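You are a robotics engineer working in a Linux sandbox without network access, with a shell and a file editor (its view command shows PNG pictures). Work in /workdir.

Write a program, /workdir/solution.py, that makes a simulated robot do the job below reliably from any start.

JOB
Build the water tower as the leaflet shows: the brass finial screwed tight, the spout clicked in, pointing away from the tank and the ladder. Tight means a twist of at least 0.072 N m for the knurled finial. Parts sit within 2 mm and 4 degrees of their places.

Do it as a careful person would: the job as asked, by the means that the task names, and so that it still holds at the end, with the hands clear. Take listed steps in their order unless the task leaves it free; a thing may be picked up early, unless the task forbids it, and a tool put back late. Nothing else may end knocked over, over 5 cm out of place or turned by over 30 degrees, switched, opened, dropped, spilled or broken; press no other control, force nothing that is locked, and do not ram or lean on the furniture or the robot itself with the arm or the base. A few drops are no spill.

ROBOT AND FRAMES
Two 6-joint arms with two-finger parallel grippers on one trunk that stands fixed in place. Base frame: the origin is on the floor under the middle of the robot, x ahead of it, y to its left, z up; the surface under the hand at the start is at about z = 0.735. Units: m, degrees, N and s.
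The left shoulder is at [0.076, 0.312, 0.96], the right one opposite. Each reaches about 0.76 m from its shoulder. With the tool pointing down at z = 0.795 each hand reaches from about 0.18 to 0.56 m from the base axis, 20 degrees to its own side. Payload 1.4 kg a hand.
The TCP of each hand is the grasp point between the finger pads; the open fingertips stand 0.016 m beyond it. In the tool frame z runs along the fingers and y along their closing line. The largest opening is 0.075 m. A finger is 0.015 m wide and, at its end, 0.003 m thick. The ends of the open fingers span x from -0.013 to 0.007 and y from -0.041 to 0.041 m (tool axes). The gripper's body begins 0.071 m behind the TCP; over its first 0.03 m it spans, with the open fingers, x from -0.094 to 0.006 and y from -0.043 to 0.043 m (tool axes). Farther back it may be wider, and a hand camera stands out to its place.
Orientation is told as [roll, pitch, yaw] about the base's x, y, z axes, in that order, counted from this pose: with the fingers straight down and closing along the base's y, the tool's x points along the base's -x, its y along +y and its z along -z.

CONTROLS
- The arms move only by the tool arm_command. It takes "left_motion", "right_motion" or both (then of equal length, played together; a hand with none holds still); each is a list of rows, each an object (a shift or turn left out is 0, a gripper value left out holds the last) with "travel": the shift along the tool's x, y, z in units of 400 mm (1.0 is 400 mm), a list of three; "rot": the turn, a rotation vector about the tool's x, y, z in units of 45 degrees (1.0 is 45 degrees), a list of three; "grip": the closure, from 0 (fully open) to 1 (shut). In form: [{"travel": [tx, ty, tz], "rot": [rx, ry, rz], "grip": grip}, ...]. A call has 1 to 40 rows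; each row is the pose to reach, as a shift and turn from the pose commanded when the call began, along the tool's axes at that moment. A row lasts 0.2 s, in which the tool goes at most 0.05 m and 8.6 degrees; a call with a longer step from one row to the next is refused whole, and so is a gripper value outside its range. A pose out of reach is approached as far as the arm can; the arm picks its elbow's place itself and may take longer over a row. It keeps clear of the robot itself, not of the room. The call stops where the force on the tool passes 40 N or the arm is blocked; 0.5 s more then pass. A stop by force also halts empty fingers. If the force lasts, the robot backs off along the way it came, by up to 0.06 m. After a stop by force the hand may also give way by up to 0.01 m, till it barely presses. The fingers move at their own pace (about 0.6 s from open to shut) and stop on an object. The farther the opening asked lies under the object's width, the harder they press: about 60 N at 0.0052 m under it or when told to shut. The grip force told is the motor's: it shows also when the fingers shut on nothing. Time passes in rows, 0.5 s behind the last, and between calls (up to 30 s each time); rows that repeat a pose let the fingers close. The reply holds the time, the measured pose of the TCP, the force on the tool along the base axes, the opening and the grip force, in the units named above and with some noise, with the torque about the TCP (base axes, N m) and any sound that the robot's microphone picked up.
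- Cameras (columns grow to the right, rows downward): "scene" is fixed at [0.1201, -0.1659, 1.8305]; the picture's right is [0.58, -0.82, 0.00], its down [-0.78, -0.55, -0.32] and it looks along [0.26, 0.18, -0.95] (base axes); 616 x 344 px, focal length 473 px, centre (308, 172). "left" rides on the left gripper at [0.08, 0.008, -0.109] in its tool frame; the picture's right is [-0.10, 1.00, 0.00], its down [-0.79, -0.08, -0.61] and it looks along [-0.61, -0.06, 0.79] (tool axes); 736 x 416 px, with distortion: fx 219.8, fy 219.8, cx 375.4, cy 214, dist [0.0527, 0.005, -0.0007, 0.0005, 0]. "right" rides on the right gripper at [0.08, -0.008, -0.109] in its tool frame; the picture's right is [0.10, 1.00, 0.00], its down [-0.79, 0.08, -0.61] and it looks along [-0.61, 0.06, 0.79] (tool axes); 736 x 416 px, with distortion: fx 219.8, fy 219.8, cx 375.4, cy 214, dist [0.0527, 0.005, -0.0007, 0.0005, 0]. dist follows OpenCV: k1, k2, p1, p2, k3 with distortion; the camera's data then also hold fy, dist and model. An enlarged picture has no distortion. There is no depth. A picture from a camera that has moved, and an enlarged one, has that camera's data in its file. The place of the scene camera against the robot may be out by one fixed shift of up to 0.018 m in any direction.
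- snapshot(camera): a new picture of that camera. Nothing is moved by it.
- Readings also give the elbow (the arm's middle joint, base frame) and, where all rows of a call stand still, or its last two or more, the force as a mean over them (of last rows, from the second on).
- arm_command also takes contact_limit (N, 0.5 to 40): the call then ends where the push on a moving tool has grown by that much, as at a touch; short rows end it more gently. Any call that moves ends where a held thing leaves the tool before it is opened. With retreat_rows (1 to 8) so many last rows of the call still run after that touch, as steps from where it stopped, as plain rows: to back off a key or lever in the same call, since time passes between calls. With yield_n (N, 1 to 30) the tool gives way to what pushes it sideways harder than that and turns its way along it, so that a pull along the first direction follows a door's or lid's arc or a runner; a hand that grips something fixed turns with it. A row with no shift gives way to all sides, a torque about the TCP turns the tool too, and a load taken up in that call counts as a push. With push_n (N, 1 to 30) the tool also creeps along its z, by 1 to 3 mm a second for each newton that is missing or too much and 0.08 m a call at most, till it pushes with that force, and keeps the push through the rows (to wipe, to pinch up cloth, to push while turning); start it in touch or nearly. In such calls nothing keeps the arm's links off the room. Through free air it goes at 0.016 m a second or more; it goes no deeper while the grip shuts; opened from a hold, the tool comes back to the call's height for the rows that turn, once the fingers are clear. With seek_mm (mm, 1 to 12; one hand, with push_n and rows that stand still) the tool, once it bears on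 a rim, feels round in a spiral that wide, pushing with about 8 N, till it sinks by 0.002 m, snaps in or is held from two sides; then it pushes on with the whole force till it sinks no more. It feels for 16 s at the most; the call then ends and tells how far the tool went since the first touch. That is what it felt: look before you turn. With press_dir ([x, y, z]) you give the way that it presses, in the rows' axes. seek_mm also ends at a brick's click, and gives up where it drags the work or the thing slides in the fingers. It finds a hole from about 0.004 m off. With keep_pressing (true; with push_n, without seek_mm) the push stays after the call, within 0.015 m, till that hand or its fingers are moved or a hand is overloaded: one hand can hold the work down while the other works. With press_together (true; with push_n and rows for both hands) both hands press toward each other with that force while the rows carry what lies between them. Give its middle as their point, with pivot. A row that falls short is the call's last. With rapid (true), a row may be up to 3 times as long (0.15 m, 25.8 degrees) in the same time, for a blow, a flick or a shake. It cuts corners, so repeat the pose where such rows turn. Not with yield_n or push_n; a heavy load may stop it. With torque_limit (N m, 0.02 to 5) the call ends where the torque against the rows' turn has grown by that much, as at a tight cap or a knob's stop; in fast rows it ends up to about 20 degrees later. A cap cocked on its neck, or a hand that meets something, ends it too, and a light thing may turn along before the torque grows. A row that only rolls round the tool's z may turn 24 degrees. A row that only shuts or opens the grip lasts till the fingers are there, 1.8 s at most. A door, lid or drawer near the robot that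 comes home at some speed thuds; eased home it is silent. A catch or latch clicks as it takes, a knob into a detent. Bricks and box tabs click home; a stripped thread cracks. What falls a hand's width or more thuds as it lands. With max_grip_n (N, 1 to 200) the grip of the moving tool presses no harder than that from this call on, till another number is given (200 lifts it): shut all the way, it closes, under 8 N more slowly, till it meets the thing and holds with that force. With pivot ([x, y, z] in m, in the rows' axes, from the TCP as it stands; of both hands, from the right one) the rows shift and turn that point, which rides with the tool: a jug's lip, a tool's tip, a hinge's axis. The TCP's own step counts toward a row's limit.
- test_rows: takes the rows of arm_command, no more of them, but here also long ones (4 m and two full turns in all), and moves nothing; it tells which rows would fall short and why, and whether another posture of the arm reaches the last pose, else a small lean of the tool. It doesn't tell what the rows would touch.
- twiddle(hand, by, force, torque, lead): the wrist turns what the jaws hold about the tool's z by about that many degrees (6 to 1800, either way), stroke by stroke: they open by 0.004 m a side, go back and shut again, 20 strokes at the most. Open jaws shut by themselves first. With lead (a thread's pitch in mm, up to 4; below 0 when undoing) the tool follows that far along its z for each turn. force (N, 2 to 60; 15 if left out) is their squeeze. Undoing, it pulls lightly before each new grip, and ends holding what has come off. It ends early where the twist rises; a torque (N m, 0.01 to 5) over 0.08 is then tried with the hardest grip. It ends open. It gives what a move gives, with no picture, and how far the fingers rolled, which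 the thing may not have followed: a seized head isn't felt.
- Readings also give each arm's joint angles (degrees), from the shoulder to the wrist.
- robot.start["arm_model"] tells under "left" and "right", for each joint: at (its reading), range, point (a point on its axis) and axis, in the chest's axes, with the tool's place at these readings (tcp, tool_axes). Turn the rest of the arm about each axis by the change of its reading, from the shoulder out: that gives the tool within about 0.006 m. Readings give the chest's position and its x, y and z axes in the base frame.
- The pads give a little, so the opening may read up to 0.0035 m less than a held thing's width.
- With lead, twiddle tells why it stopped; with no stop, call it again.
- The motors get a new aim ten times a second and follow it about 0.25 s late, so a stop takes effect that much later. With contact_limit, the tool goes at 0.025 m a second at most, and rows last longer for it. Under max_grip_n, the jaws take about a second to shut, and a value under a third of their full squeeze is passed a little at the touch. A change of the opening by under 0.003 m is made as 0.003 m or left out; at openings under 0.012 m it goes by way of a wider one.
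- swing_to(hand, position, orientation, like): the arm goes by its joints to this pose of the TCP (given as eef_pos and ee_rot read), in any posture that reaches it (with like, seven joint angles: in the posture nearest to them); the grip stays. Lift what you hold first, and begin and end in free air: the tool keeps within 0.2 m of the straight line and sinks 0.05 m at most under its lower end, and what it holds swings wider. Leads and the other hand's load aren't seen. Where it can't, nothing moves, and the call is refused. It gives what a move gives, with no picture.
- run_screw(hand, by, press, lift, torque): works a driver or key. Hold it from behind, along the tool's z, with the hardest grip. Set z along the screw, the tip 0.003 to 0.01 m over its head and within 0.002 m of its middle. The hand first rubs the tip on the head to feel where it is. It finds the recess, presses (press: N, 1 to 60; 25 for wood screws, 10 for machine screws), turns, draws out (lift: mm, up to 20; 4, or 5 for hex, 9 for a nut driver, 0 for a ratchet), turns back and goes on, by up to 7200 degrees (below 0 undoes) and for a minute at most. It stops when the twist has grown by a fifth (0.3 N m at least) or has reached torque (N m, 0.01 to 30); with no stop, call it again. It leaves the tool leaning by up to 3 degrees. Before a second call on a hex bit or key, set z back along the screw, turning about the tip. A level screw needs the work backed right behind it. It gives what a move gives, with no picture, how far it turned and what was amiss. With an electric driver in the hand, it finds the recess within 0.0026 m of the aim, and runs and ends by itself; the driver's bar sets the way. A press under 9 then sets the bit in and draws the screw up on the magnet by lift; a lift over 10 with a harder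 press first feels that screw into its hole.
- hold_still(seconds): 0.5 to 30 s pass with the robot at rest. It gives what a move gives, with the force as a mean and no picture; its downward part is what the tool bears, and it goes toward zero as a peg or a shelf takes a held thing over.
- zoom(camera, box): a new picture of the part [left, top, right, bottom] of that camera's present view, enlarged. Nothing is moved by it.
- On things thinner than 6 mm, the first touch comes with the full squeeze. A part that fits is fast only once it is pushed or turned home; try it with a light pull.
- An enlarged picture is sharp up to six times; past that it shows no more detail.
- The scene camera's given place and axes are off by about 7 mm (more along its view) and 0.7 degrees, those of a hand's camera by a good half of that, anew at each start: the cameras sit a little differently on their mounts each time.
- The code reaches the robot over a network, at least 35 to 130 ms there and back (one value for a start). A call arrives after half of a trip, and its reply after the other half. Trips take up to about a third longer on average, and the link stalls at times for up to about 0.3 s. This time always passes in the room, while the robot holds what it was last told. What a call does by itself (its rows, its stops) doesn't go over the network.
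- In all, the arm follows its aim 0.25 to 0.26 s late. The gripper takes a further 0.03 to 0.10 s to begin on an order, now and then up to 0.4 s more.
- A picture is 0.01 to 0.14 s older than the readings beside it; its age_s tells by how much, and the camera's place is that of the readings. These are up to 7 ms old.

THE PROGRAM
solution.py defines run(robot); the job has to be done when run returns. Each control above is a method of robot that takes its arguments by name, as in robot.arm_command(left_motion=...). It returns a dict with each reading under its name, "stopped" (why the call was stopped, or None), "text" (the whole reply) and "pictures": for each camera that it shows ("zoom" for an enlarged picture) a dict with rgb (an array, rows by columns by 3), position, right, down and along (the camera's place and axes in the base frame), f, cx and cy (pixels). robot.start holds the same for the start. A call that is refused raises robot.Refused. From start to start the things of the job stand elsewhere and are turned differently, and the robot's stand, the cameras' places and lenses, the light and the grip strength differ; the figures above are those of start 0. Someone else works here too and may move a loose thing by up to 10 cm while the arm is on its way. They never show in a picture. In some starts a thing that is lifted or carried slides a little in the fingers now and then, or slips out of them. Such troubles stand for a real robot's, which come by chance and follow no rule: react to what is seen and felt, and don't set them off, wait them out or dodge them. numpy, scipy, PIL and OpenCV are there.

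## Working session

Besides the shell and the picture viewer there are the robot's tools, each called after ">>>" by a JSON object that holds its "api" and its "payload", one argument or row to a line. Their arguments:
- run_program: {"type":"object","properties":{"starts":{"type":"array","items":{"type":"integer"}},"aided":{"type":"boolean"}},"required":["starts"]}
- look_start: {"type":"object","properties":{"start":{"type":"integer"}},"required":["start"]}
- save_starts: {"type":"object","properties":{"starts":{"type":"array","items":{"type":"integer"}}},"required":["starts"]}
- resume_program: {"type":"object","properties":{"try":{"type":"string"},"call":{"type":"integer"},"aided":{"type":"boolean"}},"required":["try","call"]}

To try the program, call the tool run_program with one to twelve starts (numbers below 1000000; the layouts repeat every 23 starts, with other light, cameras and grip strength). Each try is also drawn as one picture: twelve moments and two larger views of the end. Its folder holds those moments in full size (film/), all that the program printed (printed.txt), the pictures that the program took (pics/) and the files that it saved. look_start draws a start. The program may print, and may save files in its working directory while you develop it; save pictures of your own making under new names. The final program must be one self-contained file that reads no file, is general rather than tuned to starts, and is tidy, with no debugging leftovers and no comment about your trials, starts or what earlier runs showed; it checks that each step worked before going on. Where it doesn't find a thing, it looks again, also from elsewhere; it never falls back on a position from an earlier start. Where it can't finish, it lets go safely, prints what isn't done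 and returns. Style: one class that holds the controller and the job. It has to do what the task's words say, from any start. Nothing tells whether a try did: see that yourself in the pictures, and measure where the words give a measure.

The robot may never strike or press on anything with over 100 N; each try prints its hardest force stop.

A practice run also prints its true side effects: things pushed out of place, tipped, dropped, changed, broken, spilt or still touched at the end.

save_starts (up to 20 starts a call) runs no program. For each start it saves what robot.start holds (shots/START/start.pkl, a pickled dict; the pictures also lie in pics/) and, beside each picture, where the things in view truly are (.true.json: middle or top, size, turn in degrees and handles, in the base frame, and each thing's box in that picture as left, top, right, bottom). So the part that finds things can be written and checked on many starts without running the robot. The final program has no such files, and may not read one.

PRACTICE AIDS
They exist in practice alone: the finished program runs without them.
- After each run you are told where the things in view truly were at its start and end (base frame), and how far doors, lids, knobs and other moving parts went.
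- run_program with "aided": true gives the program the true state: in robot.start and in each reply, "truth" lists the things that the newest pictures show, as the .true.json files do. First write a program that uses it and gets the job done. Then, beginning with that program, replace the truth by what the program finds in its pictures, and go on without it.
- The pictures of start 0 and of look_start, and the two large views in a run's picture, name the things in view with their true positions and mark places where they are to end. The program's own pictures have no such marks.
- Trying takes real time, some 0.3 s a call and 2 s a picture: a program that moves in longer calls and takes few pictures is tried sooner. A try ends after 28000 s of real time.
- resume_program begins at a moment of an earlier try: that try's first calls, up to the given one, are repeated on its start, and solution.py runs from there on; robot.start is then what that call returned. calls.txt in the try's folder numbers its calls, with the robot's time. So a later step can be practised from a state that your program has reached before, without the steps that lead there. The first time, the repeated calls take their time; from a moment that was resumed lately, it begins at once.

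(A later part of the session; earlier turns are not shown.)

```bash
cd /workdir && cat src/h2_look.py
```

```text
    # ------------------------------------------------------------ looking

    def picture(self, hand, points=None):
        """A picture from the hand's camera: all of its view, or enlarged round these points."""
        if points is None:
            return lens(self.robot.snapshot(camera=hand.name)["pictures"][hand.name])
        optics = hand.optics
        pixels = project(optics, carry(inv(self.tool(hand) @ hand.mount), points)).clip(0, optics.size)
        half = optics.size / 2 * np.clip(((np.ptp(pixels, axis=0) + 16) / optics.size).max(), 1 / 5, 0.8)
        centre = np.clip((pixels.min(0) + pixels.max(0)) / 2, half, optics.size - half)
        box = [float(edge) for edge in np.r_[centre - half, centre + half]]
        return lens(self.robot.zoom(camera=hand.name, box=box)["pictures"]["zoom"])

    @staticmethod
    def hand_things(tool, width, margin):
        return [(FINGERS[s], tool @ shift(y=s * width / 2), margin) for s in (-1, 1)] + [(PALM, tool, 4 * MM)]

    def blockers(self, without=(), margin=1 * MM):
        """What may hide things from a camera, apart from the base and the parts named."""
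        things = [(LEAFLET, BOARD_FRAME, 2 * MM)]
        poses = {id(part): part.pose for part in self.parts}
        for hand in self.hands.values():
            things += self.hand_things(self.tool(hand), hand.width, margin)
            poses.update({id(hand.part): self.held_pose(hand)} if hand.part else {})
        for part in without:
            poses[id(part)] = None
        return things + [(part.kind.body, poses[id(part)], margin) for part in self.parts if poses[id(part)] is not None]

    def fit_mount(self, hand):
        """Measures where the camera sits on the hand by the open fingers."""
        fingers = [(FINGERS[s], shift(y=s * hand.width / 2)) for s in (-1, 1)]
        close = self.picture(hand, carry(self.tool(hand), [(0, s * 0.055, z) for s in (-1, 1) for z in (0.03, -0.02)]))
        views = [(view, hand.mount) for view in (self.picture(hand), close)]
        found = fit(views, fingers, hand.mount[:3, 3], spread(4, 0.3))
        if found.share > 0.6:
            hand.mount = inv(found.motion) @ hand.mount
        return found.share > 0.6

    def landmarks(self, bodies, parts):
        """These fixed shapes and fitted parts as things to fit, and what may hide them."""
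        return [(body, BOARD_FRAME) for body in bodies] + [(p.kind.body, p.pose) for p in parts], self.blockers(parts)

    def look(self, hand, focus=None, wide=True):
        """Takes pictures and corrects the hand's pose by the tower, the holders and the board in them."""
        views = ([self.picture(hand)] if wide else []) + ([] if focus is None else [self.picture(hand, focus)])
        eye = self.tool(hand) @ hand.mount
        rates = flaw_rates(hand.links, hand.flaws, self.stand, hand.q, hand.mount)[1][0]
        cov = rates @ hand.doubt @ rates.T + spread(0.8, 0.15)
        marks, blockers = self.landmarks((BASE, FITTINGS, BOARD), [part for part in self.parts if part.fitted])
        found = fit([(view, eye) for view in views], marks, eye[:3, 3], cov, blockers, tries=20)
        if found.share > 0.6 and found.count > 30:
            seen = inv(found.motion) @ eye
            if wide:
                hand.sightings.append((hand.q, seen, np.linalg.inv(found.info + np.linalg.inv(spread(40, 8)))))
                hand.flaws, hand.doubt = calibrate(hand.links, hand.flaws, self.stand, hand.mount, hand.sightings)
            hand.drift, hand.sure = np.eye(4), True
            hand.drift = seen @ inv(self.tool(hand) @ hand.mount)
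        eye = self.tool(hand) @ hand.mount
        if wide and hand.tint is None:
            hand.tint = board_tint(views[0], eye)
        return [(view, eye) for view in views]

    def register(self, hand, focus, at_tower):
        """Takes a close picture and places the hand by the tower or the holders in it.

        Gives the picture with its camera's pose, and the doubt left about the hand, as a step about the tool.
        """
        view, eye, centre = self.picture(hand, focus), self.tool(hand) @ hand.mount, self.tool(hand)[:3, 3]
        marks, blockers = self.landmarks([BASE if at_tower else FITTINGS], [p for p in self.parts if p.fitted and at_tower])
        about = lever(centre - focus.mean(0))
        cov = about @ spread(0.9, (0.25, 0.25, 0.45)) @ about.T
        found = fit([(view, eye)], marks, centre, cov, blockers)
        if found.share < 0.55 or found.count < 25:
            return (view, eye), cov
        hand.drift, hand.sure = inv(found.motion) @ hand.drift, True
        return (view, self.tool(hand) @ hand.mount), found.cov

    def refit(self, part, views, cov, guess=None):
        """Corrects a resting part's pose from these pictures, and tells whether it is there."""
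        guess = part.pose if guess is None else guess
        found = fit_part(views, part.kind, guess, cov, self.blockers([part]) + FIXTURES)
        if found.share > 0.55 and found.count > 20:
            part.pose = least_spun(part.kind, found.pose, guess)
        return found.share > 0.55 and found.count > 20

    def take_best(self, part, fits):
        best = max((found for found in fits if found.count > 40), key=lambda found: found.score, default=None)
        if best and best.share > 0.65:
            part.pose = settled(part.kind, best.pose)

    def identify(self, hand, part, view, eye):
        """Looks closer at the seat, if the part was last there, and at each patch of its colour in the picture."""
        known, seat = self.blockers([part], 3 * MM) + [(BASE, BOARD_FRAME, 2 * MM)], self.seat_of(part)
        if part.last_pose is not None and np.linalg.norm((part.last_pose - seat)[:2, 3]) < 8 * MM:
            guesses = [seat] + [shift(*seat[:2, 3], z) @ pose(part.last_pose[:3, :3]) for z in part.mouths if z < 0.15]
            close = self.picture(hand, self.around(part, seat))
            self.take_best(part, [fit_part([(close, eye)], part.kind, frame, spread(1.5, (2, 2, 4)),
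                                           self.blockers([part]) + FIXTURES) for frame in guesses])
        known += [(FITTINGS, BOARD_FRAME, 2 * MM)]
        size = np.linalg.norm(np.ptp(part.kind.body.corners, axis=0))
        for spot, _ in sorted(colour_spots(view, eye, hand.tint, part.kind, known), key=lambda s: s[1])[:3]:
            if part.pose is None:
                close = self.picture(hand, spot + 0.8 * size * np.vstack([np.eye(3), -np.eye(3)]))
                fits = [fit_part([(close, eye)], part.kind, frame, spread((3, 3, 1), (1.5, 1.5, 6)), known, 3)
                        for frame, _ in likely_poses(close, eye, hand.tint, part.kind, spot, known)]
                self.take_best(part, [found for found in fits if not sunk_in_base(part.kind, found.pose)])

    def search(self, parts):
        """Looks from one place after another until these parts are found."""
        near = next((part.last_pose[:2, 3] / MM for part in parts if part.last_pose is not None), None)
        vantages = VANTAGES if near is None else sorted(VANTAGES, key=lambda v: np.linalg.norm(v[1] - near))
        for name, point, turn, tilt in vantages:
            missing = [part for part in parts if part.pose is None]
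            if not missing:
                break
            hand = self.hands[name]
            self.face(hand, np.r_[point, 0] * MM, turn, tilt, 0.28, 0.13)
            (view, eye), = self.look(hand)
            for part in sorted(missing, key=lambda p: -len(p.kind.skin)):
                self.identify(hand, part, view, eye)

    def survey(self):
        """Calibrates each camera and arm against the board, then finds the loose parts."""
        for hand in self.hands.values():
            self.set_jaws(hand, WIDEST)
        for hand in self.hands.values():
            side, mounted = (1 if hand.name == "left" else -1), False
            for point, turn, tilt in (((-20, 60), 0, 15), ((0, 30), -45, 25), ((0, 110), 45, 10), ((0, 0), 15, 40)):
                self.face(hand, np.array([point[0], side * point[1], 0]) * MM, side * turn, tilt, 0.33, 0.215)
                mounted = mounted or self.fit_mount(hand)
                self.look(hand, BASE.corners[:8])
            if not mounted or len(hand.sightings) < 3 or hand.tint is None:
                raise RuntimeError(f"the {hand.name} camera does not find the board")
        self.search(self.parts)
```

```bash
cd /workdir && cat src/h3_plan.py src/h6_job.py
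```

```text
    # ------------------------------------------------------------ planning grasps

    def stations(self, part, relays):
        """Where the part may be taken from or put: its seat first, then its present place, then free places."""
        def station(frame, rise, cost=0.0, mouths=()):
            return SimpleNamespace(pose=frame, rise=rise, cost=cost, mouths=mouths, seat=False)
        seat = station(self.seat_of(part), part.mouths[0] - part.seat[2, 3] + 9 * MM, 0.0, part.mouths)
        seat.seat = True
        out = [seat, station(part.pose, 16 * MM)]
        if not relays:
            return out
        points = self.obstacles(None, part)[0]
        for rest in part.kind.rests:
            upright = rest[2, 2] > 0.9
            if upright and part.kind.name == "spout":
                out += [station(shift(*np.multiply(SPOUT_HOLDER, MM)) @ spin(EZ, yaw), 16 * MM, 0.0, [6 * MM])
                        for yaw in (0, 90, 180, 270)]
            elif upright or part.pose[2, 2] < 0.7 or part.kind.name == "spout":
                yaws = range(0, 360 // part.kind.symmetry, 15) if upright else range(0, 360, 30)
                out += [station(frame, 16 * MM, 0.012 / free) for frame, free in free_places(points, part.kind, rest, yaws)]
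        return out

    def seat_of(self, part):
        if part.kind.name == "spout":
            deck = self.named("deck")
            return deck.pose @ inv(deck.seat) @ part.seat
        return part.seat

    def started(self, part):
        """Whether the part is already on the rod or in the mouth of its seat."""
        hand = self.holder(part)
        frame = self.held_pose(hand) if hand else part.pose
        error = gap(frame, least_spun(part.kind, self.seat_of(part), frame))
        return (on_rod(frame) if on_rod(part.seat) else np.linalg.norm(error[:2]) < 3 * MM
                and frame[2, 3] < part.mouths[0] + 1 * MM and np.linalg.norm(error[3:]) < 12 * DEG)

    def named(self, name):
        return next(part for part in self.parts if part.kind.name == name)

    def station_cost(self, hand, part, station, tool, width, obstacles, slack):
        """The cost of working at a station with this tool pose, by how close hand and joints come to their limits."""
        raised = shift(z=station.rise) @ tool
        free = [tool, backed_off(tool, 15 * MM), backed_off(tool, HOVER)]
        loaded = between(tool, raised, 22 * MM) + [backed_off(raised, standoff(station))]
        q = self.joints(hand, free + loaded)
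        room = joint_room(hand.links, q).min()
        if room < 1 + 3 * slack:
            return np.inf
        # How close the fingers may come to the board and the table has been weighed with the grasp.
        points, walls = obstacles[0], [w + (0, 0, 0, 6 * MM) for w in obstacles[1][:2]] + obstacles[1][2:]
        around = np.vstack([points, carry(station.pose, part.kind.skin)]), walls
        least, clear = (0.2 + slack) * MM, 1.0
        for gap_ in itertools.chain(self.clearances(hand, hand_solid(opening_for(width)), q[:3], around),
                                    self.clearances(hand, hand_solid(width), q[3:], (points, walls))):
            clear = min(clear, gap_)
            if clear < least:
                return np.inf
        return 1.5 * np.exp(-room / 8) + 2 * np.exp(-clear / (1.5 * MM))

    def plan(self, part, relays=False):
        """The next place to take the part from or put it, on the cheapest chain of grasps that ends in its seat."""
        part_kind, hands = part.kind, list(self.hands.values())
        holder, started = self.holder(part), self.started(part)
        tools, widths, costs = part_kind.grasps, part_kind.widths, part_kind.costs
        if holder:
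            tools, widths, costs = np.vstack([tools, [inv(holder.hold)]]), np.r_[widths, holder.span], np.r_[costs, 0]
        stations, obstacles = self.stations(part, relays), self.obstacles(None, part)
        nodes = grasp_nodes(stations, part_kind.twins, tools, widths)
        count = len(nodes.grasp)
        place, grasp, frames = (np.concatenate([column] * 2) for column in (nodes.place, nodes.grasp, nodes.tools))
        mode = grasp + len(tools) * (np.arange(2 * count) >= count)
        room = np.concatenate([joint_room(hand.links, self.joints(hand, nodes.tools)) for hand in hands])
        cost = np.tile(nodes.cost, 2) + 1.5 * np.exp(-room / 8)
        held = len(tools) * (1 + hands.index(holder)) - 1 if holder else -1
        keep = (room > 1) & ~((place == 1) & bool(holder)) & ((grasp < len(part_kind.grasps)) | (mode == held))
        place, grasp, mode, frames, cost = (column[keep] for column in (place, grasp, mode, frames, cost))
        checked = np.zeros(len(cost), bool)
        while True:
            chain_, total = cheapest_chain(place, mode, cost, np.tile(costs, 2) + REGRASP_COST, len(stations), held)
            if not relays and not started and total > 2 * REGRASP_COST + 1:
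                return self.plan(part, relays=True)
            if not chain_:
                raise RuntimeError(f"no way to grasp the {part_kind.name}")
            if checked[chain_].all():
                n = chain_[0]
                return hands[mode[n] // len(tools)], stations[place[n]], frames[n], widths[grasp[n]]
            for n in chain_:
                if not checked[n]:
                    checked[n] = True
                    cost[n] += self.station_cost(hands[mode[n] // len(tools)], part, stations[place[n]], frames[n],
                                                 widths[grasp[n]], obstacles, 0.0 if mode[n] == held else 1.0)
    # ------------------------------------------------------------ the job

    def advance(self, part):
        """Makes the next move that brings the part nearer to its seat."""
        hand = self.holder(part)
        if part.pose is None:
            self.find(part)
        elif hand and self.started(part):
            target = least_spun(part.kind, self.seat_of(part), self.held_pose(hand))
            self.set_down(hand, part, self.stations(part, False)[0], target)
        elif part.kind.name == "finial" and self.started(part):
            self.screw(part)
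        else:
            hand, station, tool, width = self.plan(part)
            if hand.part:
                self.put(hand, part, station, tool)
            else:
                self.pick(hand, part, station, tool, width)

    def recover(self, part, again):
        """After a setback, eases the hands off the work and finds out where the part is."""
        for hand in self.hands.values():
            if hand.part and self.snapped(part):
                self.release(hand, self.seat_of(part))
            elif hand.part and hand.width < hand.span - min(4 * MM, 0.7 * hand.span):
                part.pose, hand.part = self.held_pose(hand), None
                self.set_jaws(hand, opening_for(hand.span))
                self.glide(hand, [backed_off(self.tool(hand), 20 * MM)])
                self.find_again(hand, part)
            elif hand.part and again and self.started(part) and self.held_pose(hand)[2, 3] < part.mouths[0] - 3 * MM:
                self.release(hand, self.held_pose(hand))
                self.inspect(hand, part, True)
            elif hand.part:
                self.glide(hand, [shift(z=(3 if self.started(part) else 12) * MM) @ self.tool(hand)], 4 * MM)
            elif hand.grip == 1:
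                self.set_jaws(hand, opening_for(hand.span))
                self.glide(hand, [backed_off(self.tool(hand), HOVER)], 5 * MM)

    def install(self, part):
        """Takes the part to its seat, however many grasps and new beginnings that takes."""
        setbacks = 0
        for _ in range(30):
            try:
                if setbacks:
                    self.recover(part, setbacks > 1)
                if not part.fitted:
                    self.advance(part)
                setbacks = 0
            except self.troubles as trouble:
                setbacks += 1
                print(f"Setback: {trouble}")
            if part.fitted:
                return
        raise RuntimeError(f"the {part.kind.name} could not be fitted")

    def let_go(self, hand):
        """Leaves a held part in its seat if it has got that far, else back where it was taken from."""
        if not self.started(hand.part):
            tool = hand.part.pose @ inv(hand.hold)
            self.go(hand, backed_off(shift(z=16 * MM) @ tool, 35 * MM))
            self.glide(hand, [shift(z=16 * MM) @ tool, tool], 4 * MM)
        self.release(hand, self.held_pose(hand))

    def clear_hands(self):
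        """Brings both hands back to rest, empty."""
        for hand in list(self.hands.values()) * 2:
            try:
                if hand.part:
                    self.let_go(hand)
                self.park(hand)
            except self.troubles as trouble:
                print(f"Setback: {trouble}")

    def build(self):
        """The whole job, in the leaflet's order."""
        try:
            self.survey()
            for part in self.parts:
                self.install(part)
        except self.troubles as trouble:
            print(f"Giving up: {trouble}")
        self.clear_hands()
        missing = [part.kind.name for part in self.parts if not part.fitted]
        print("Not done: " + ", ".join(missing) if missing else "The water tower is built.")


def run(robot):
    TowerBuilder(robot).build()
```

```bash
cd /workdir && cat src/h4_handle.py
```

```text
    # ------------------------------------------------------------ taking and putting

    @staticmethod
    def around(part, frame, *more):
        """Points that a close picture of the part at this pose should take in."""
        corners = carry(frame, part.kind.box.corners)
        return np.vstack([corners + 8 * MM * sign * axis for sign in (-1, 1) for axis in np.eye(3)] + list(more))

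    def find_again(self, hand, part):
        """Finds a part that is not where it was expected, first from where the hand is."""
        part.last_pose, part.pose = part.pose, None
        (view, eye), = self.look(hand)
        self.identify(hand, part, view, eye)
        self.find(part)

    def find(self, part):
        self.search([part])
        if part.pose is None:
            raise RuntimeError(f"the {part.kind.name} is not to be seen")
        self.judge(part)

    def judge(self, part):
        """Notes whether the part is seated; the finial and the spout are judged by the twist and the click instead."""
        error = gap(part.pose, least_spun(part.kind, self.seat_of(part), part.pose))
        seated = np.linalg.norm(error[:3]) < 1.8 * MM and np.linalg.norm(error[3:]) < 3 * DEG
        part.fitted = seated and part.kind.name not in ("finial", "spout")

    def trim(self, hand, tool, within):
        """Corrects the aim until the tool itself, which trails it, is at this pose."""
        for gain in (0.9, 0.7, 0.6, 0.6):
            error = gap(self.tool(hand), tool)
            if np.linalg.norm(error[:3] * (1, 1, 0.7)) < within and np.linalg.norm(error[3:]) < 0.8 * DEG:
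                break
            self.glide(hand, [nudge(self.aimed(hand), gain * error)], 3 * MM)

    def approach(self, hand, part, tool, width):
        """The opening that passes the part and its neighbours best, and how far off the fingers are clear of it."""
        own, others = carry(part.pose, part.kind.skin), self.obstacles(hand, part)[0]
        way = [backed_off(tool, distance) for distance in np.linspace(0, HOVER, 4)]

        def risk(opening):
            solid = hand_solid(opening)
            return sum(np.exp(-min(point_clearance(solid, t, points) for t in way) / (2 * MM)) for points in (own, others))

        hover = HOVER
        while (hover < 75 * MM and point_clearance(hand_solid(0), backed_off(tool, hover), own) < 10 * MM
               and joint_room(hand.links, self.joints(hand, backed_off(tool, hover + 10 * MM)))[0] > 3):
            hover += 10 * MM
        return min((opening_for(width + extra * MM) for extra in (0, 4, 8, 13)), key=risk), hover

    def pick(self, hand, part, station, tool, width):
        """Takes the part; gives up, to plan anew, if it proves to be elsewhere."""
        grasp, planned = inv(part.pose) @ tool, part.pose
        self.park(self.other(hand))
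        opening, hover = self.approach(hand, part, tool, width)
        self.set_jaws(hand, opening)
        self.go(hand, backed_off(tool, hover))
        guess, doubt = at_rest(part.kind, part.pose)
        if not self.refit(part, self.look(hand, self.around(part, part.pose))[-1:], doubt, guess):
            return self.find_again(hand, part)
        moved_by = gap(planned, part.pose)
        if np.linalg.norm(moved_by[:3]) > 4 * MM or np.linalg.norm(moved_by[3:]) > 5 * DEG:
            return
        tool = part.pose @ grasp
        self.trim(hand, backed_off(tool, hover - 4 * MM), 2 * MM)
        self.glide(hand, [backed_off(tool, 15 * MM)], 7 * MM)
        self.glide(hand, [shift(z=1 * MM) @ tool], 4 * MM)
        views = self.look(hand, self.around(part, part.pose), wide=False)
        if not self.refit(part, views, spread((0.8, 0.8, 0.4), (0.3, 0.3, 1.5))):
            self.glide(hand, [backed_off(tool, hover)])
            return self.find_again(hand, part)
        self.trim(hand, part.pose @ grasp, 0.9 * MM)
        tool = self.tool(hand)
        self.set_jaws(hand, 0.0)
        if not width - 3.5 * MM < hand.width < width + 2 * MM:
            self.set_jaws(hand, opening)
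            self.glide(hand, [backed_off(tool, hover)])
            return self.find_again(hand, part)
        # The pads square and centre the part; only its place along them depends on where the tool came to rest.
        hand.part, hand.span = part, width
        hand.hold = nudge(inv(grasp), gap(inv(grasp), inv(tool) @ part.pose) * (1, 0, 1, 0, 1, 0))
        if not self.started(part):
            raised = shift(z=station.rise) @ self.aimed(hand)
            self.glide(hand, [raised], 4 * MM)
            self.check_hold(hand, self.look(hand, self.around(part, self.held_pose(hand)), wide=False)[-1])
            self.glide(hand, [backed_off(raised, standoff(station))])

    def check_hold(self, hand, view, always=False):
        """Sees in the hand's own picture whether the part has slid in the fingers; gives the doubt that is left."""
        part, tool = hand.part, self.tool(hand)
        axes = np.kron(np.eye(2), tool[:3, :3])
        found = fit([view], [(part.kind.body, self.held_pose(hand))], tool[:3, 3], spread((3, 0.4, 3), (0.3, 6, 0.3), tool[:3, :3]),
                    self.blockers([part]) + FIXTURES, 320, 8)
        if found.share < 0.55 or found.count < 15:
            return spread((1.5, 0.3, 1.5), (0.02, 3, 0.02), tool[:3, :3])
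        sliding = axes @ np.diag([1, 1, 1, 0, 1, 0]) @ axes.T
        step = sliding @ found.step
        doubt = 2 * sliding @ found.cov @ sliding + spread(0.25, (0.02, 0.6, 0.02), tool[:3, :3])
        if always or step @ np.linalg.solve(doubt, step) > 16:
            hand.hold = inv(tool) @ nudge(tool, step) @ hand.hold
        return doubt

    def watch(self, worker, frames, at_tower):
        """Posts the free hand's camera beside the work, where the arms leave room for it."""
        hand = self.other(worker)
        for end in itertools.islice(self.posts(worker, frames), 0, 15, 3):
            way = self.route(hand, end)
            if way:
                self.set_jaws(hand, WIDEST)
                self.travel(hand, way)
                self.look(hand)
                if at_tower:
                    self.register(hand, BASE.corners, at_tower)
                if hand.sure:
                    return
        self.park(hand)

    def measure(self, hand, target, at_tower):
        """Measures the held part against its target with the hand's own camera and the one that watches."""
        part, watcher = hand.part, self.other(hand)
        focus = self.around(part, self.held_pose(hand), carry(target, part.kind.box.corners * (1.5, 1.5, 0)) - 22 * MM * EZ)
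        view, hand_doubt = self.register(hand, focus, at_tower)
        hand_doubt = block_diag(hand_doubt[:3, :3], np.zeros((3, 3)))
        doubt = hand_doubt + self.check_hold(hand, view, always=not watcher.parked)
        if not watcher.parked:
            view, _ = self.register(watcher, focus, at_tower)
            frame, centre = self.held_pose(hand), pose(None, self.tool(hand)[:3, 3])
            found = fit([view], [(part.kind.body, frame)], centre[:3, 3], doubt,
                        self.blockers([part]) + FIXTURES, 320, 6)
            if found.share > 0.5 and found.count > 20:
                hand.drift = nudge(centre, hand_doubt @ np.linalg.solve(doubt, found.step)) @ inv(centre) @ hand.drift
                hand.hold = inv(self.tool(hand)) @ found.motion @ frame

    def steer(self, hand, target, at_tower):
        """Brings the held part to the target pose by sight."""
        for _ in range(3):
            self.measure(hand, target, at_tower)
            target = least_spun(hand.part.kind, target, self.held_pose(hand))
            error = gap(self.held_pose(hand), target)
            self.trim(hand, target @ inv(hand.hold), 0.55 * MM)
            if np.linalg.norm(error[:3]) < 2.5 * MM and np.linalg.norm(error[3:]) < 1.5 * DEG:
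                break
        return target

    def lower(self, hand, height, step=1.5 * MM):
        """Aims the held part's foot straight down, or up, at this height, and tells how far above that it stays."""
        aim = self.aimed(hand)
        self.glide(hand, [shift(z=height - (aim @ hand.hold)[2, 3]) @ aim], step)
        return self.held_pose(hand)[2, 3] - height

    def has_sunk(self, hand, mouth):
        """Whether the held part's foot, aimed well below the mouth, has gone through it and not slid in the fingers."""
        part, hold, height = hand.part, hand.hold, self.held_pose(hand)[2, 3]
        if height > mouth - 3 * MM:
            return False
        self.glide(hand, [self.tool(hand)])
        tool = self.tool(hand)
        self.check_hold(hand, (self.picture(hand, self.around(part, tool @ hold)), tool @ hand.mount))
        return height + (tool @ (hand.hold - hold))[2, 3] < mouth - 3 * MM

    def bear(self, hand, path, step=1.2 * MM):
        """Moves the held part through (pose, force) pairs, aiming past each as far as the joints give to that force."""
        frames, forces = (np.array(column, float) for column in zip(*path))
        q = self.joints(hand, frames @ inv(hand.hold))
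        tools, points, axes = forward(hand.links, q)
        levers = np.cross(axes, (tools @ hand.hold)[:, None, :3, 3] - points)
        self.glide(hand, self.tools(hand, q + np.einsum("njk,nk->nj", levers, forces) / STIFFNESS), step)

    def slide_down(self, hand, target, height):
        """Threads the held part down the rod in short stages, easing it where it catches; gives the target as spun."""
        level = min((ROD_TOP + 6) * MM, self.held_pose(hand)[2, 3] + 3 * MM)
        for attempt in range(7):
            self.lower(hand, level, 3 * MM)
            aside = self.rng.normal(0, 0.7 * MM, 2) * (attempt > 2)
            self.steer(hand, shift(*aside, level - target[2, 3]) @ target, True)
            target = least_spun(hand.part.kind, target, self.held_pose(hand))
            while level > height:
                stage, before = (4.5 if level > (ROD_TOP - 20) * MM else 9) * MM, self.held_pose(hand)[2, 3]
                level = max(level - stage, height)
                if self.lower(hand, level, 3 * MM) > 3.5 * MM and before - self.held_pose(hand)[2, 3] < 0.45 * stage:
                    break
            else:
                return target
            level = self.held_pose(hand)[2, 3] + 7 * MM
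        raise RuntimeError(f"the {hand.part.kind.name} does not slide down the rod")

    def leans(self, hand, target, most):
        """The foot's four corners, nearest to the wrist first, each with how far the part can lean toward it."""
        corners = carry(pose(target[:3, :3]), list(itertools.product((1, -1), (1, -1), (0,))))
        stem = [moved(p, hand.hold) for p in hand.part.kind.body.pieces if p.corners[:, 2].min() > 11 * MM]
        solid, obstacles, options = hand_solid(hand.width, stem), self.obstacles(hand), most * np.array([1, 0.75, 0.5])
        for corner in corners[np.argsort(corners @ self.tool(hand)[:3, 2])]:
            q = self.joints(hand, [tipped(target, corner, lean, 0.5, 4) @ inv(hand.hold) for lean in options])
            fine = [lean for lean, end in zip(options, q) if joint_room(hand.links, end[None])[0] > 1
                    and next(self.clearances(hand, solid, end[None], obstacles)) > 0]
            yield corner, fine[0] if fine else 0.35 * most

    def slide_in(self, hand, rim, corner, lean, back, push=0.6, side=2.5, press=3.2):
        """Leans a square foot, slides its lowest corner into that corner of the socket, and rights it."""
        down = -press * EZ
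        self.bear(hand, [(tipped(rim, corner, lean, -back, 3), 0 * EZ), (tipped(rim, corner, lean, -back, 0), down),
                         (tipped(rim, corner, lean, -back / 2, 0), down + side * corner),
                         (tipped(rim, corner, lean, push, -0.7), down + side * corner),
                         (tipped(rim, corner, lean / 2, push / 2, -2), down + side / 2 * corner),
                         (tipped(rim, corner, 0, 0, -4), down)])

    def plug_in(self, hand, target, mouth, at_tower):
        """Works a square foot into its socket, by one corner after another."""
        rim = shift(z=mouth - target[2, 3]) @ target
        corners = list(self.leans(hand, target, 1.2 if on_rod(target) else 4.0))
        for corner, lean in (corners + corners[:2]) * 2:
            self.lower(hand, mouth + 5 * MM, 4 * MM)
            self.steer(hand, shift(z=5 * MM) @ rim, at_tower)
            self.slide_in(hand, rim, corner, lean, 1.0 if on_rod(target) else 2.4)
            if self.snapped(hand.part) or self.has_sunk(hand, mouth):
                return
        raise RuntimeError(f"the {hand.part.kind.name} does not go into its socket")

    def onto_pins(self, hand, target, mouth):
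        """Lowers the deck over the legs' pins, stirring it where it bears on them."""
        rim = shift(z=mouth - target[2, 3]) @ target
        for radius, twist in ((0, 0), (1, 1.5), (1.5, 3), (2, 4)):
            self.lower(hand, mouth + 5 * MM, 4 * MM)
            self.steer(hand, shift(z=5 * MM) @ rim, True)
            stir = [shift(radius * MM * np.cos(t), radius * MM * np.sin(t), -3.5 * MM) @ rim @ spin(EZ, twist * np.sin(2 * t))
                    for t in np.linspace(0, 2 * np.pi, 13) if radius]
            path = [shift(z=-3 * MM) @ rim] + stir + [shift(z=-8 * MM) @ rim]
            self.glide(hand, [frame @ inv(hand.hold) for frame in path], 1.2 * MM)
            if self.has_sunk(hand, mouth):
                return
        raise RuntimeError("the deck does not go onto the legs")

    def enter(self, hand, station, target):
        """Brings the held part through each mouth on the way to its place; gives the pose that it is to be left in."""
        name = hand.part.kind.name
        if name == "finial":
            return self.start_thread(hand)
        if on_rod(target):
            target = self.slide_down(hand, target, (target[2, 3] if len(station.mouths) == 1 else station.mouths[1]) + 5 * MM)
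        if name == "deck":
            self.onto_pins(hand, target, station.mouths[-1])
        elif name not in ("tank", "roof"):
            self.plug_in(hand, target, station.mouths[-1], station.seat)
        if name == "spout" and station.seat:
            self.click_home(hand, target)
        return target

    def put(self, hand, part, station, tool):
        """Carries the held part to the station and sets it down; gives up, to plan anew, if it has slid on the way."""
        target, hold = tool @ hand.hold, hand.hold
        self.go(hand, backed_off(shift(z=station.rise) @ tool, standoff(station)))
        self.check_hold(hand, self.look(hand, self.around(part, self.held_pose(hand)))[-1])
        slid, self.clicked = gap(hold, hand.hold), False
        if np.linalg.norm(slid[:3]) < 4 * MM and np.linalg.norm(slid[3:]) < 5 * DEG:
            self.set_down(hand, part, station, target)

    def set_down(self, hand, part, station, target):
        """Works the held part into its place at the station, lets go and looks at it."""
        if len(station.mouths):
            self.watch(hand, [shift(z=station.mouths[0] + 3 * MM - target[2, 3]) @ target, target], station.seat)
        if not self.started(part):
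            self.glide(hand, [shift(z=station.rise) @ target @ inv(hand.hold)])
        if len(station.mouths):
            target = self.enter(hand, station, target)
        else:
            self.lower(hand, target[2, 3] + 4 * MM, 4 * MM)
            self.steer(hand, shift(z=3 * MM) @ target, False)
        self.lower(hand, target[2, 3] - 1.5 * MM)
        self.release(hand, target)
        if not part.fitted:
            self.inspect(hand, part, station.seat)

    def release(self, hand, frame):
        hand.part.fitted = self.snapped(hand.part)
        hand.part.pose, hand.part, tool = frame, None, self.tool(hand)
        self.set_jaws(hand, opening_for(hand.span))
        self.glide(hand, [backed_off(tool, 15 * MM)], 5 * MM)
        self.glide(hand, [backed_off(tool, HOVER)])

    def inspect(self, hand, part, at_tower):
        """Sees where the part has come to rest, and whether that is its seat."""
        focus = self.around(part, part.pose, carry(part.pose, part.kind.box.corners * (1.5, 1.5, 0)) - 22 * MM * EZ)
        views = [self.register(h, focus, at_tower)[0] for h in self.hands.values() if not h.parked]
        choices = [views] + [[view] for view in views if len(views) > 1]
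        if any(self.refit(part, some, spread((1.5, 1.5, 3), (2, 2, 3))) for some in choices):
            self.judge(part)
        else:
            self.find_again(hand, part)
```

```bash
cd /workdir && cat src/h5_fasten.py src/e_models.py src/f_plan.py
```

```text
    # ------------------------------------------------------------ screwing and clicking

    def free_turn(self, hand, tool, width, obstacles):
        """Tool poses along the longest clockwise stroke about the rod that the arm can make from this one."""
        tools = np.array([spin(EZ, -degrees) @ tool for degrees in np.arange(0, STROKE, 3.9)])
        q = self.joints(hand, tools)
        fine = (joint_room(hand.links, q) > 5) & (np.abs(np.diff(q, axis=0, prepend=q[:1])).max(1) < 9 * DEG)
        q = q[:np.argmin(np.r_[fine, False])]
        rooms = self.clearances(hand, hand_solid(width), q, obstacles) if len(q) else ()
        return tools[:len(list(itertools.takewhile(lambda room: room > 0, rooms)))]

    def start_thread(self, hand):
        """Sets the finial on the rod's tip and gives it its first turn."""
        part = hand.part
        for attempt in range(8):
            aside = self.rng.normal(0, 0.5 * MM, 2) * (attempt > 1)
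            self.lower(hand, (ROD_TOP + 4) * MM)
            target = self.steer(hand, shift(*aside, (ROD_TOP + 3) * MM), True)
            self.lower(hand, (THREAD_START - 3) * MM)
            self.measure(hand, target, True)
            foot = self.held_pose(hand)[:3, 3] / MM
            if foot[2] < THREAD_START + 1 and np.linalg.norm(foot[:2]) < 1.5:
                stroke = self.free_turn(hand, self.aimed(hand), hand.width, self.obstacles(hand, part))
                if len(stroke) > 1:
                    self.glide(hand, stroke[1:16])
                return shift(z=THREAD_START * MM)
        raise RuntimeError("the finial does not go onto the rod")

    def plan_stroke(self, part):
        """The hand that can turn the finial farthest in one stroke, and its poses for a finial at height zero."""
        obstacles, found = self.obstacles(None, part), []
        for hand, tilt, azimuth in itertools.product(self.hands.values(), (30, 40, 50), range(-10, 130, 10)):
            grasp = shift(z=9 * MM) @ leaning(azimuth, tilt) @ shift(1 * MM, 0, -11.5 * MM)
            tools = self.free_turn(hand, part.pose @ inv(pose(part.pose[:3, :3])) @ grasp, opening_for(17 * MM), obstacles)
            if len(tools) > 12:
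                room = joint_room(hand.links, self.joints(hand, tools)).min()
                found.append((len(tools) + min(room, 20) / 3 - tilt / 10, hand, grasp, len(tools)))
        if not found:
            raise RuntimeError("no room to turn the finial")
        _, hand, grasp, count = max(found, key=lambda row: row[0])
        return hand, np.array([spin(EZ, -3.9 * k) @ grasp for k in range(count)])

    def see_finial(self, hand, part):
        """The finial's height on the rod."""
        roof = self.named("roof")
        view, _ = self.register(hand, self.around(part, part.pose, self.around(roof, roof.pose)), True)
        if not self.refit(part, [view], spread((0.7, 0.7, 1.5), (1, 1, 0.1))) or not on_rod(part.pose):
            raise RuntimeError("the finial is not seen on the rod")
        return part.pose[2, 3]

    def stroke(self, hand, tools, squeeze):
        """Grips the finial, turns it along these poses and goes back; gives the turn made before the twist rose."""
        self.trim(hand, tools[0], 0.7 * MM)
        self.set_jaws(hand, 0.0, squeeze)
        if abs(hand.width - 14.5 * MM) > 2 * MM:
            raise RuntimeError("the fingers miss the finial")
        stopped = self.glide(hand, shift(z=-1.2 * MM) @ tools[1:], torque_limit=TWIST)["stopped"]
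        row = np.argmin([np.linalg.norm(gap(self.tool(hand), tool)[3:]) for tool in tools])
        self.set_jaws(hand, opening_for(17 * MM))
        self.glide(hand, tools[row::-1])
        return 3.9 * row if stopped else None

    def screw(self, part):
        """Turns the finial down the rod, stroke by stroke, until it is home and resists the twist asked for."""
        hand, tools = self.plan_stroke(part)
        hand.span = 17 * MM
        self.park(self.other(hand))
        self.set_jaws(hand, opening_for(hand.span))
        self.go(hand, backed_off(shift(z=part.pose[2, 3]) @ tools[0], HOVER))
        self.look(hand, BASE.corners)
        self.glide(hand, [shift(z=self.see_finial(hand, part)) @ tools[0]], 5 * MM)
        heights, tight = [], 0
        while tight < 2:
            heights.append(self.see_finial(hand, part))
            idle = sum(height < heights[-1] + 0.3 * MM for height in heights)
            if idle > 9:
                raise RuntimeError("the finial does not come tight")
            turn = self.stroke(hand, shift(z=heights[-1]) @ tools, 30.0 if idle < 5 else 60.0)
            tight += turn is not None and heights[-1] < part.seat[2, 3] + 1 * MM
        part.pose, part.fitted = shift(z=heights[-1]), True
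        self.glide(hand, [backed_off(self.tool(hand), HOVER)])

    def snapped(self, part):
        """Whether this is the spout, and it has been heard to click into its pocket."""
        return self.clicked and part.kind.name == "spout" and self.held_pose(self.holder(part))[2, 3] > 50 * MM

    def click_home(self, hand, target):
        """Presses the spout into its pocket, harder and harder, until it clicks."""
        self.set_jaws(hand, 0.0, 60.0)
        for force in range(6, 44, 4):
            if self.clicked:
                break
            self.bear(hand, [(target, -force * EZ)], 1.5 * MM)
        self.bear(hand, [(target, 0 * EZ)], 3 * MM)
# ---------------------------------------------------------------- the gripper and the kit
# The board's frame has its origin under the tower's rod, on the board's top. A part's frame is at its foot.

def finger(side):
    """One finger with its pad in the plane y = 0; only its outline as the hand camera sees it is drawn."""
    def section(z, thickness):
        rear, pad = -7.4 - 0.805 * (15.7 - z), 0.029 * (15.7 - z)
        return np.array([(6.2, pad, z), (rear, pad, z), (6.2, thickness, z), (rear, pad + 1.5, z)]) * (1, side, 1)
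    tip, knee, root = section(15.7, 2.7), section(-11.2, 7.55), section(-50, 23.9)
    lines = [(tip[2], knee[2]), (knee[2], root[2]), (tip[0], tip[2]), (tip[0], tip[1]), (tip[1], (knee[1] + root[1]) / 2)]
    facing = np.array([0.6, 0, -0.8])
    plate = [(x, side * y, z) for x in (-90, 6.2) for y in (2, 24) for z in (-72, -62)]
    pieces = [hull(np.vstack(pair), "finger", drawn=False) for pair in ((tip, knee), (knee, root), (root, plate))]
    return shape(pieces, [(a * MM, b * MM, facing, facing, True) for a, b in lines])


def holder(x, y, wx, wy):
    return block((x - wx / 2 - 4.75, x + wx / 2 + 4.75), (y - wy / 2 - 4.75, y + wy / 2 + 4.75), (0, 6), "wood",
                 [(x, y, wx + 1.7, wy + 1.7, 0)])


FINGERS = {side: finger(side) for side in (-1, 1)}
PALM = shape([block((-94, 6), 100, (-118, -68), "finger"), block((-84, -5), 80, (-260, -118), "finger")], spacing=50)
BOARD_FRAME = np.eye(4)
LEG_SEATS = [(21, 23), (21, -23), (-21, 23), (-21, -23)]
LEG_HOLDERS = [(25, 155 + 45 * k) for k in range(4)]
LADDER_HOLDER, SHAFT_HOLDER, SPOUT_HOLDER = (-55, 300), (-55, 150), (-55, 215)
HOLDERS = [(centre, "leg") for centre in LEG_HOLDERS] + [(LADDER_HOLDER, "ladder"), (SPOUT_HOLDER, "spout")]
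ROD_TOP, THREAD_START = 155.7, 153.7
BASE = shape([block(96, 150, (0, 14), "turf", [(x, y, 13.5, 13.5, 8) for x, y in LEG_SEATS]
                    + [(0, 0, 18.5, 18.5, 8), (0, -59, 16.5, 8.5, 8)])]
             + turned([(1.95, 8), (1.95, ROD_TOP - 1), (1.15, ROD_TOP)], "brass", 16))
FITTINGS = shape([block(sorted((s * 48.6, s * 56.6)), 90, (0, 5), "wood") for s in (-1, 1)]
                 + [block(48, sorted((s * 75.6, s * 83.6)), (0, 5), "wood") for s in (-1, 1)]
                 + [holder(x, y, 13, 13) for x, y in LEG_HOLDERS]
                 + [holder(*LADDER_HOLDER, 16, 8), holder(*SHAFT_HOLDER, 18, 18), holder(*SPOUT_HOLDER, 12, 12)])
FIXTURES = [(BASE, BOARD_FRAME, 0.2 * MM), (FITTINGS, BOARD_FRAME, 0.2 * MM)]
BOARD = shape([block((-165, 355), 760, (-9, 0), "board")], spacing=8)
LEAFLET = shape([hull([(x, y, z) for y in (-211, 211) for x, z in ((154, 0), (350, 0), (350, 266), (344, 266))], "paper")],
                spacing=8)


def plug(wx, wy, top, paint, bore=None):
    """A box on a slightly narrower nose, with a square bore down its middle if one is given."""
    return [block(wx - 2, wy - 2, (0, 1), paint), block(wx, wy, (1, top), paint, [(0, 0, bore, bore, 0)] if bore else ())]


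SHAPES = {
    "shaft": shape(plug(18, 18, 62, "red", 5.4)),
    "leg": shape(plug(13, 13, 12, "grey") + [block(8.4, 8.4, (12, 62), "brown")]
                 + turned([(1.9, 62), (1.9, 65.7), (0.8, 68)], "brown", 12)),
    "deck": shape([block(58, 106, (0, 9), "tan", [(x, y, 5, 5, 0) for x, y in LEG_SEATS]
                         + [(0, 0, 5.4, 5.4, 0), (0, 43, 12.5, 12.5, 3)])]
                  + [block(sorted((s * 10, s * 29)), (-53, -50.5), (9, 14), "yellow") for s in (-1, 1)]),
    "tank": shape(turned([(27, 0), (27, 50)], "red"), ring(2.7, 50)),
    "roof": shape(turned([(29.5, 0), (29.5, 8), (4, 20)], "green"), ring(2.7, 20)),
    "finial": shape(turned([(7, 0), (7.45, 1), (7.45, 10), (7, 11), (2.9, 13.1), (4.5, 16), (4.5, 17.7), (1.95, 20.2),
                            (0.45, 25.1)], "brass", 20), spacing=0.6),
    # Only the top rung is drawn: a row of like edges could be matched one rung off.
    "ladder": shape(plug(16, 8, 12, "grey") + [block(sorted((s * 5.4, s * 7)), 3, (12, 92), "white") for s in (-1, 1)]
                    + [block(10.8, 1.6, (z - 0.5, z + 0.5), "white", drawn=z == 91) for z in range(15, 92, 4)]),
    "spout": shape(plug(12, 12, 24, "black") + tube((0, 0, 24), (0, 0, 47), [1.95], "black")
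                   + tube((0, 4, 18.6), (0, 32, 28.9), [3.1, 2.2], "white")
                   + tube((0, 31.1, 30.1), (0, 34.1, 22.1), [2.3], "white"), spacing=0.7),
}
# ---------------------------------------------------------------- grasps and resting poses

def leaning(azimuth, tilt):
    """A tool pose whose fingers lean from straight down by 'tilt' toward 'azimuth', with the camera trailing."""
    return spin(EZ, azimuth) @ spin(EY, -tilt) @ pose(DOWN)


def bite(face, tool):
    """How far within the pads' outline the best covered of these points lies, in millimetres."""
    x, _, z = carry(inv(tool), face).T / MM
    return np.min([15.7 - z, 6.2 - x, 0.78 * (x + 7.4 + 0.805 * (15.7 - z))], axis=0).max()


def grasps(azimuths, width, face, heights, tilts, depths, penalty=0.0, limb=np.eye(4)):
    """Tool poses in a part's frame, each with the part's width between the pads and a cost.

    The face gripped is given by its breadth, its lowest and its highest point, in millimetres, in the limb's frame.
    """
    grid = np.array(list(itertools.product(np.linspace(-0.5, 0.5, 5) * face[0], [0], np.linspace(*face[1:], 25)))) * MM
    out = []
    for azimuth, height, tilt, depth in itertools.product(azimuths, heights, tilts, depths):
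        tool = shift(z=height * MM) @ leaning(0, tilt) @ shift((0.3 * depth - 0.5) * MM, 0, (depth - 15.7) * MM)
        firmness = bite(grid, tool)
        cost = penalty + 8 * np.exp(-firmness / 1.8) + 0.012 * (height - heights[0]) + 0.003 * abs(tilt - 25)
        if firmness > 3:
            out.append((limb @ spin(EZ, azimuth) @ tool, width * MM, cost + 0.02 * max(9 - depth, 0)))
    return out


def resting(body, turn):
    """The part, turned like this, resting on the plane z = 0 with its middle over the origin."""
    middle = carry(turn, body.middle)
    return shift(-middle[0], -middle[1], -carry(turn, body.corners)[:, 2].min()) @ turn


def kind(name, symmetry, choices, turns, paints):
    body = SHAPES[name]
    low, high = body.corners.min(0) / MM, body.corners.max(0) / MM
    tools, widths, costs = (np.array(column) for column in zip(*choices))
    return SimpleNamespace(name=name, body=body, skin=skin(body), box=block(*zip(low, high), "any", drawn=False),
                           symmetry=symmetry, twins=np.array([spin(EZ, 360 * k / symmetry) for k in range(symmetry)]),
                           grasps=tools, widths=widths, costs=costs, paints=paints,
                           rests=[resting(body, turn) for turn in turns])


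UPRIGHT, PRONE, SUPINE = np.eye(4), spin(EY, 90), spin(EY, -90)
PIPE = shift(0, 4 * MM, 18.6 * MM) @ spin(EX, -69.8)
ROUND = 24
STEEP, ASLANT, ANY_TILT = range(-30, 70, 10), range(-100, 100, 5), range(-140, 150, 10)
KINDS = {k.name: k for k in [
    kind("shaft", 4, grasps([0], 18, (18, 1, 62), (40, 50), ASLANT, (5, 12)), [UPRIGHT, PRONE], ["red"]),
    kind("leg", 4, grasps([0], 8.4, (8.4, 12, 62), (28, 36, 44, 52), ASLANT, (4, 9)), [UPRIGHT, spin(EY, 92.6)],
         ["brown", "grey"]),
    kind("deck", 1, grasps([90, -90], 58, (24, 0, 9), (5,), STEEP, (-1, 0, 1.5, 3, 7)), [UPRIGHT], ["tan", "yellow"]),
    kind("tank", ROUND, grasps([0], 54, (6, 0, 50), (25, 36), ASLANT[::2], (12,)), [UPRIGHT, PRONE], ["red"]),
    kind("roof", ROUND, grasps([0], 59, (6, 0, 8), (5,), STEEP, (-1.5, -0.7, 0, 1, 2, 3)), [UPRIGHT], ["green"]),
    kind("finial", ROUND, grasps([0], 15, (1, 1, 10), (5, 8), ANY_TILT, (1, 3, 5)), [UPRIGHT, PRONE], ["brass"]),
    kind("ladder", 2, grasps([90], 14, (3, 12, 92), (28, 40, 55), ASLANT[::2], (4, 9))
         + grasps([0], 3, (14, 12, 92), (28, 45, 65, 86), ASLANT[::2], (4, 9), 0.5), [UPRIGHT, spin(EX, 91.8)], ["white", "grey"]),
    kind("spout", 1, grasps([90, -90], 12, (12, 1, 24), (17,), range(-30, 90, 10), (2, 5))
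         + grasps([0, 180], 3.9, (0, 24, 47), (37,), range(-130, 135, 5), (0.3, 1, 2, 3, 4.5), 0.5)
         + grasps([0, 180], 12, (12, 1, 14), (4, 7), range(-130, 135, 10), (2, 3, 4.5), 0.8)
         + grasps([0, 180], 5.2, (0, 8, 26), (15, 20), range(-130, 135, 5), (1, 2, 3, 4.5), 4.0, PIPE), [PRONE, SUPINE, UPRIGHT], ["black", "white"]),
]}


# ---------------------------------------------------------------- clearance

# Convex pieces of the hand in the tool's frame, each with the extra room that it should be given.
HAND_BODY = [(block((-94, 6), 90, (-98, -68), "any", drawn=False), 2 * MM),
             (block((-92, -70), 30, (-118, -98), "any", drawn=False), 3 * MM),
             (block((-76, -13), 62, (-205, -98), "any", drawn=False), 3 * MM),
             (block((-13, 85), 24, (-138, -126), "any", drawn=False), 2 * MM),
             (moved(block(25, 41, (-26, 0), "any", drawn=False), shift(0.08, 0, -0.109) @ spin(EY, -38)), 2 * MM)]
HAND_SPACE = hull([(x, side * y, z) for xs, y, z in (((-22, 18), 52, 28), ((-106, 115), 74, -62), ((-106, 115), 60, -160),
                                                      ((-95, 10), 55, -250)) for x in xs for side in (-1, 1)], "any", drawn=False)
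PEDESTAL = block((-300, 178), 900, (700, 870), "any", drawn=False)
LINK_RADIUS = 45 * MM


def hand_solid(width, load=(), sides=(-1, 1)):
    """The hand at this opening, with the pieces that it carries, as stacked planes and as corner points."""
    pieces = [(moved(p, shift(y=side * width / 2)), 0.0) for side in sides for p in FINGERS[side].pieces]
    pieces += HAND_BODY + [(p, 0.0) for p in load]
    return SimpleNamespace(planes=np.vstack([p.planes - (0, 0, 0, room) for p, room in pieces]),
                           starts=np.cumsum([0] + [len(p.planes) for p, _ in pieces[:-1]]),
                           corners=np.vstack([p.corners for p, _ in pieces]),
                           rooms=np.concatenate([np.full(len(p.corners), room) for p, room in pieces]))


def wall_clearance(solid, tools, walls):
    corners = solid.corners @ tools[:, :3, :3].transpose(0, 2, 1) + tools[:, None, :3, 3]
    return np.min([(depth_outside(planes, corners) - solid.rooms).min(1) for planes in walls], axis=0)


def point_clearance(solid, tool, points):
    local = (points - tool[:3, 3]) @ tool[:3, :3]
    low, high = solid.corners.min(0) - 20 * MM, solid.corners.max(0) + 20 * MM
    local = local[((local > low) & (local < high)).all(1)]
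    if not len(local):
        return 20 * MM
    return np.maximum.reduceat(solid.planes[:, :3] @ local.T + solid.planes[:, 3:], solid.starts).min()


def joint_room(links, q):
    """Degrees left to the nearest joint limit or to the stretched arm; negative out of reach."""
    upper, fore = np.diff(links.points[1:4], axis=0)
    bend = q[:, 2] - links.at[2] + signed_angle(upper, fore, links.axes[1])
    room = np.c_[q - links.limits[:, 0], links.limits[:, 1] - q, (bend - 12 * DEG) / 2].min(1) / DEG
    return np.nan_to_num(room, nan=-1.0)


def between(start, end, step, turn=4.0):
    """Poses on the straight way to 'end', at most 'step' metres and 'turn' degrees apart."""
    way = gap(start, end)
    count = int(np.ceil(max(np.linalg.norm(way[:3]) / step, np.linalg.norm(way[3:]) / (turn * DEG), 1)))
    return [nudge(start, way * (k + 1) / count) for k in range(count)]


def backed_off(tool, distance):
    """The tool drawn back along the fingers and upward."""
    away = EZ - tool[:3, 2]
    return shift(*(distance * unit(away - tool[:3, 1] * (away @ tool[:3, 1])))) @ tool


def tipped(frame, toward, lean, offset, height):
    """The frame leaned by some degrees and shifted by some millimetres toward a side, and raised."""
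    return nudge(frame, np.r_[(offset * toward + height * EZ) * MM, np.cross(EZ, toward) * lean * DEG])


def on_rod(frame):
    """Whether a part at this pose is threaded on the rod."""
    return np.linalg.norm(frame[:2, 3]) < 6 * MM and frame[2, 3] < (ROD_TOP + 1) * MM and frame[2, 2] > 0.9


BASE_SKIN, FITTINGS_SKIN, FINGERLESS = skin(BASE), skin(FITTINGS), hand_solid(0, sides=())
# The table beside the board holds other people's things.
CLUTTER = [block((-200, 600), (-1000, -520), (-9, 90), "any", drawn=False),
           block((130, 600), (430, 1000), (-9, 300), "any", drawn=False)]
JOINT_LEVERS = np.array([0.45, 0.45, 0.35, 0.22, 0.18, 0.12])
HOVER = 45 * MM
REGRASP_COST = 3.0


def resample(way, step):
    """Joint angles along a chain of straight joint moves, with the rough distance that the hand has gone."""
    marks = np.r_[0, np.cumsum(np.linalg.norm(np.diff(way, axis=0) * JOINT_LEVERS, axis=1) + 1e-9)]
    along = np.linspace(0, marks[-1], int(marks[-1] / step) + 2)
    return np.stack([np.interp(along, marks, column) for column in way.T], 1), along


def opening_for(width):
    return min(max(width + 7 * MM, 13 * MM), 75 * MM)


def standoff(station):
    """How far beside and above a station's way in the free travel ends."""
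    return 8 * MM if station.pose[2, 3] + station.rise > ROD_TOP * MM else 35 * MM


def settled(part_kind, frame):
    """The pose, spun about a lying round part's own axis so that its y axis is level."""
    if part_kind.symmetry != ROUND or frame[2, 2] > 0.7:
        return frame
    return frame @ spin(EZ, np.arctan2(frame[2, 1], frame[2, 0]) / DEG)


def least_spun(part_kind, frame, like):
    """Among the poses that look the same as 'frame', the one nearest to 'like'."""
    turn = frame[:3, :3].T @ like[:3, :3]
    spun = np.arctan2(turn[1, 0] - turn[0, 1], turn[0, 0] + turn[1, 1]) / DEG
    period = 360 / part_kind.symmetry
    return frame @ spin(EZ, spun if part_kind.symmetry == ROUND else period * round(spun / period))


def free_places(points, part_kind, rest, yaws):
    """For each yaw and each patch of the board, the resting pose that is farthest from these points, and how far."""
    step, corner = 3 * MM, np.array([-0.165, -0.378])
    free = np.ones((106, 253), np.uint8)
    free[[0, -1]] = free[:, [0, -1]] = 0
    cells = np.clip(np.rint((points[:, :2] - corner) / step).astype(int), 0, np.subtract(free.shape, 1))
    free[cells[:, 0], cells[:, 1]] = 0
    distance = cv2.distanceTransform(free, cv2.DIST_L2, 5) * step
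    for yaw in yaws:
        frame = spin(EZ, yaw) @ rest
        cells = np.rint(carry(frame, part_kind.skin)[:, :2] / step).astype(np.int32)
        half = np.abs(cells).max()
        footprint = np.zeros((2 * half + 1,) * 2, np.uint8)
        cv2.fillConvexPoly(footprint, cv2.convexHull(cells[:, ::-1] + half), 1)
        room = cv2.erode(distance, footprint)
        for i, j in itertools.product(range(0, 104, 26), range(0, 252, 28)):
            patch = room[i:i + 26, j:j + 28]
            if patch.max() > 9 * MM:
                cell = np.add(np.unravel_index(patch.argmax(), patch.shape), (i, j))
                yield shift(*(corner + step * cell)) @ frame, patch.max()


def grasp_nodes(stations, twins, tools, widths):
    """Every grasp at every station that keeps the hand off the board: station, grasp, tool pose and cost."""
    local = (twins[:, None] @ tools).reshape(-1, 4, 4)
    grasp = np.tile(np.arange(len(tools)), len(twins))
    solids = {width: hand_solid(opening_for(width)) for width in set(widths)}
    usable, columns = {}, []
    for k, station in enumerate(stations):
        level = tuple(station.pose[2].round(5))
        if level not in usable:
            frames, height = station.pose @ local, np.zeros(len(local))
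            floor = [np.array([[0, 0, 1, -ground(station.pose[:3, 3])]])]
            for width, solid in solids.items():
                height[widths[grasp] == width] = wall_clearance(solid, frames[widths[grasp] == width], floor)
            lean, belly = np.abs(frames[:, 2, 1]), wall_clearance(FINGERLESS, frames, floor)
            chosen = np.flatnonzero((height > 0.6 * MM) & (lean < 0.3) & (frames[:, 2, 2] < 0.2))
            usable[level] = chosen, (3 * lean[chosen] + 2 * np.exp(-height[chosen] / (1.2 * MM))
                                     + 2 * np.exp(-belly[chosen] / (4 * MM)))
        chosen, cost = usable[level]
        columns.append((np.full(len(chosen), k), grasp[chosen], station.pose @ local[chosen], cost + station.cost))
    return SimpleNamespace(**dict(zip(("place", "grasp", "tools", "cost"), map(np.concatenate, zip(*columns)))))


def cheapest_chain(place, mode, cost, mode_costs, stations, held):
    """Nodes that alternately take and put the part, from station 1 (or the mode held) to station 0, and their cost."""
    left = np.r_[0.0, np.full(stations - 1, np.inf)]
    for _ in range(4 if stations > 2 else 1):
        put = cost + np.where(place == 1, np.inf, left[place])
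        carried = np.full(len(mode_costs), np.inf)
        np.minimum.at(carried, mode, put)
        take = np.where(mode == held, np.inf, cost + (carried + mode_costs)[mode])
        np.minimum.at(left, place, take)
    total = left[1] if held < 0 else carried[held] + mode_costs[held]
    nodes, here, now = [], 1, held
    while np.isfinite(total) and here != 0:
        if now < 0:
            nodes.append(np.where(place == here, take, np.inf).argmin())
            now = mode[nodes[-1]]
        nodes.append(np.where(mode == now, put, np.inf).argmin())
        here, now = place[nodes[-1]], -1
    return nodes, total
```

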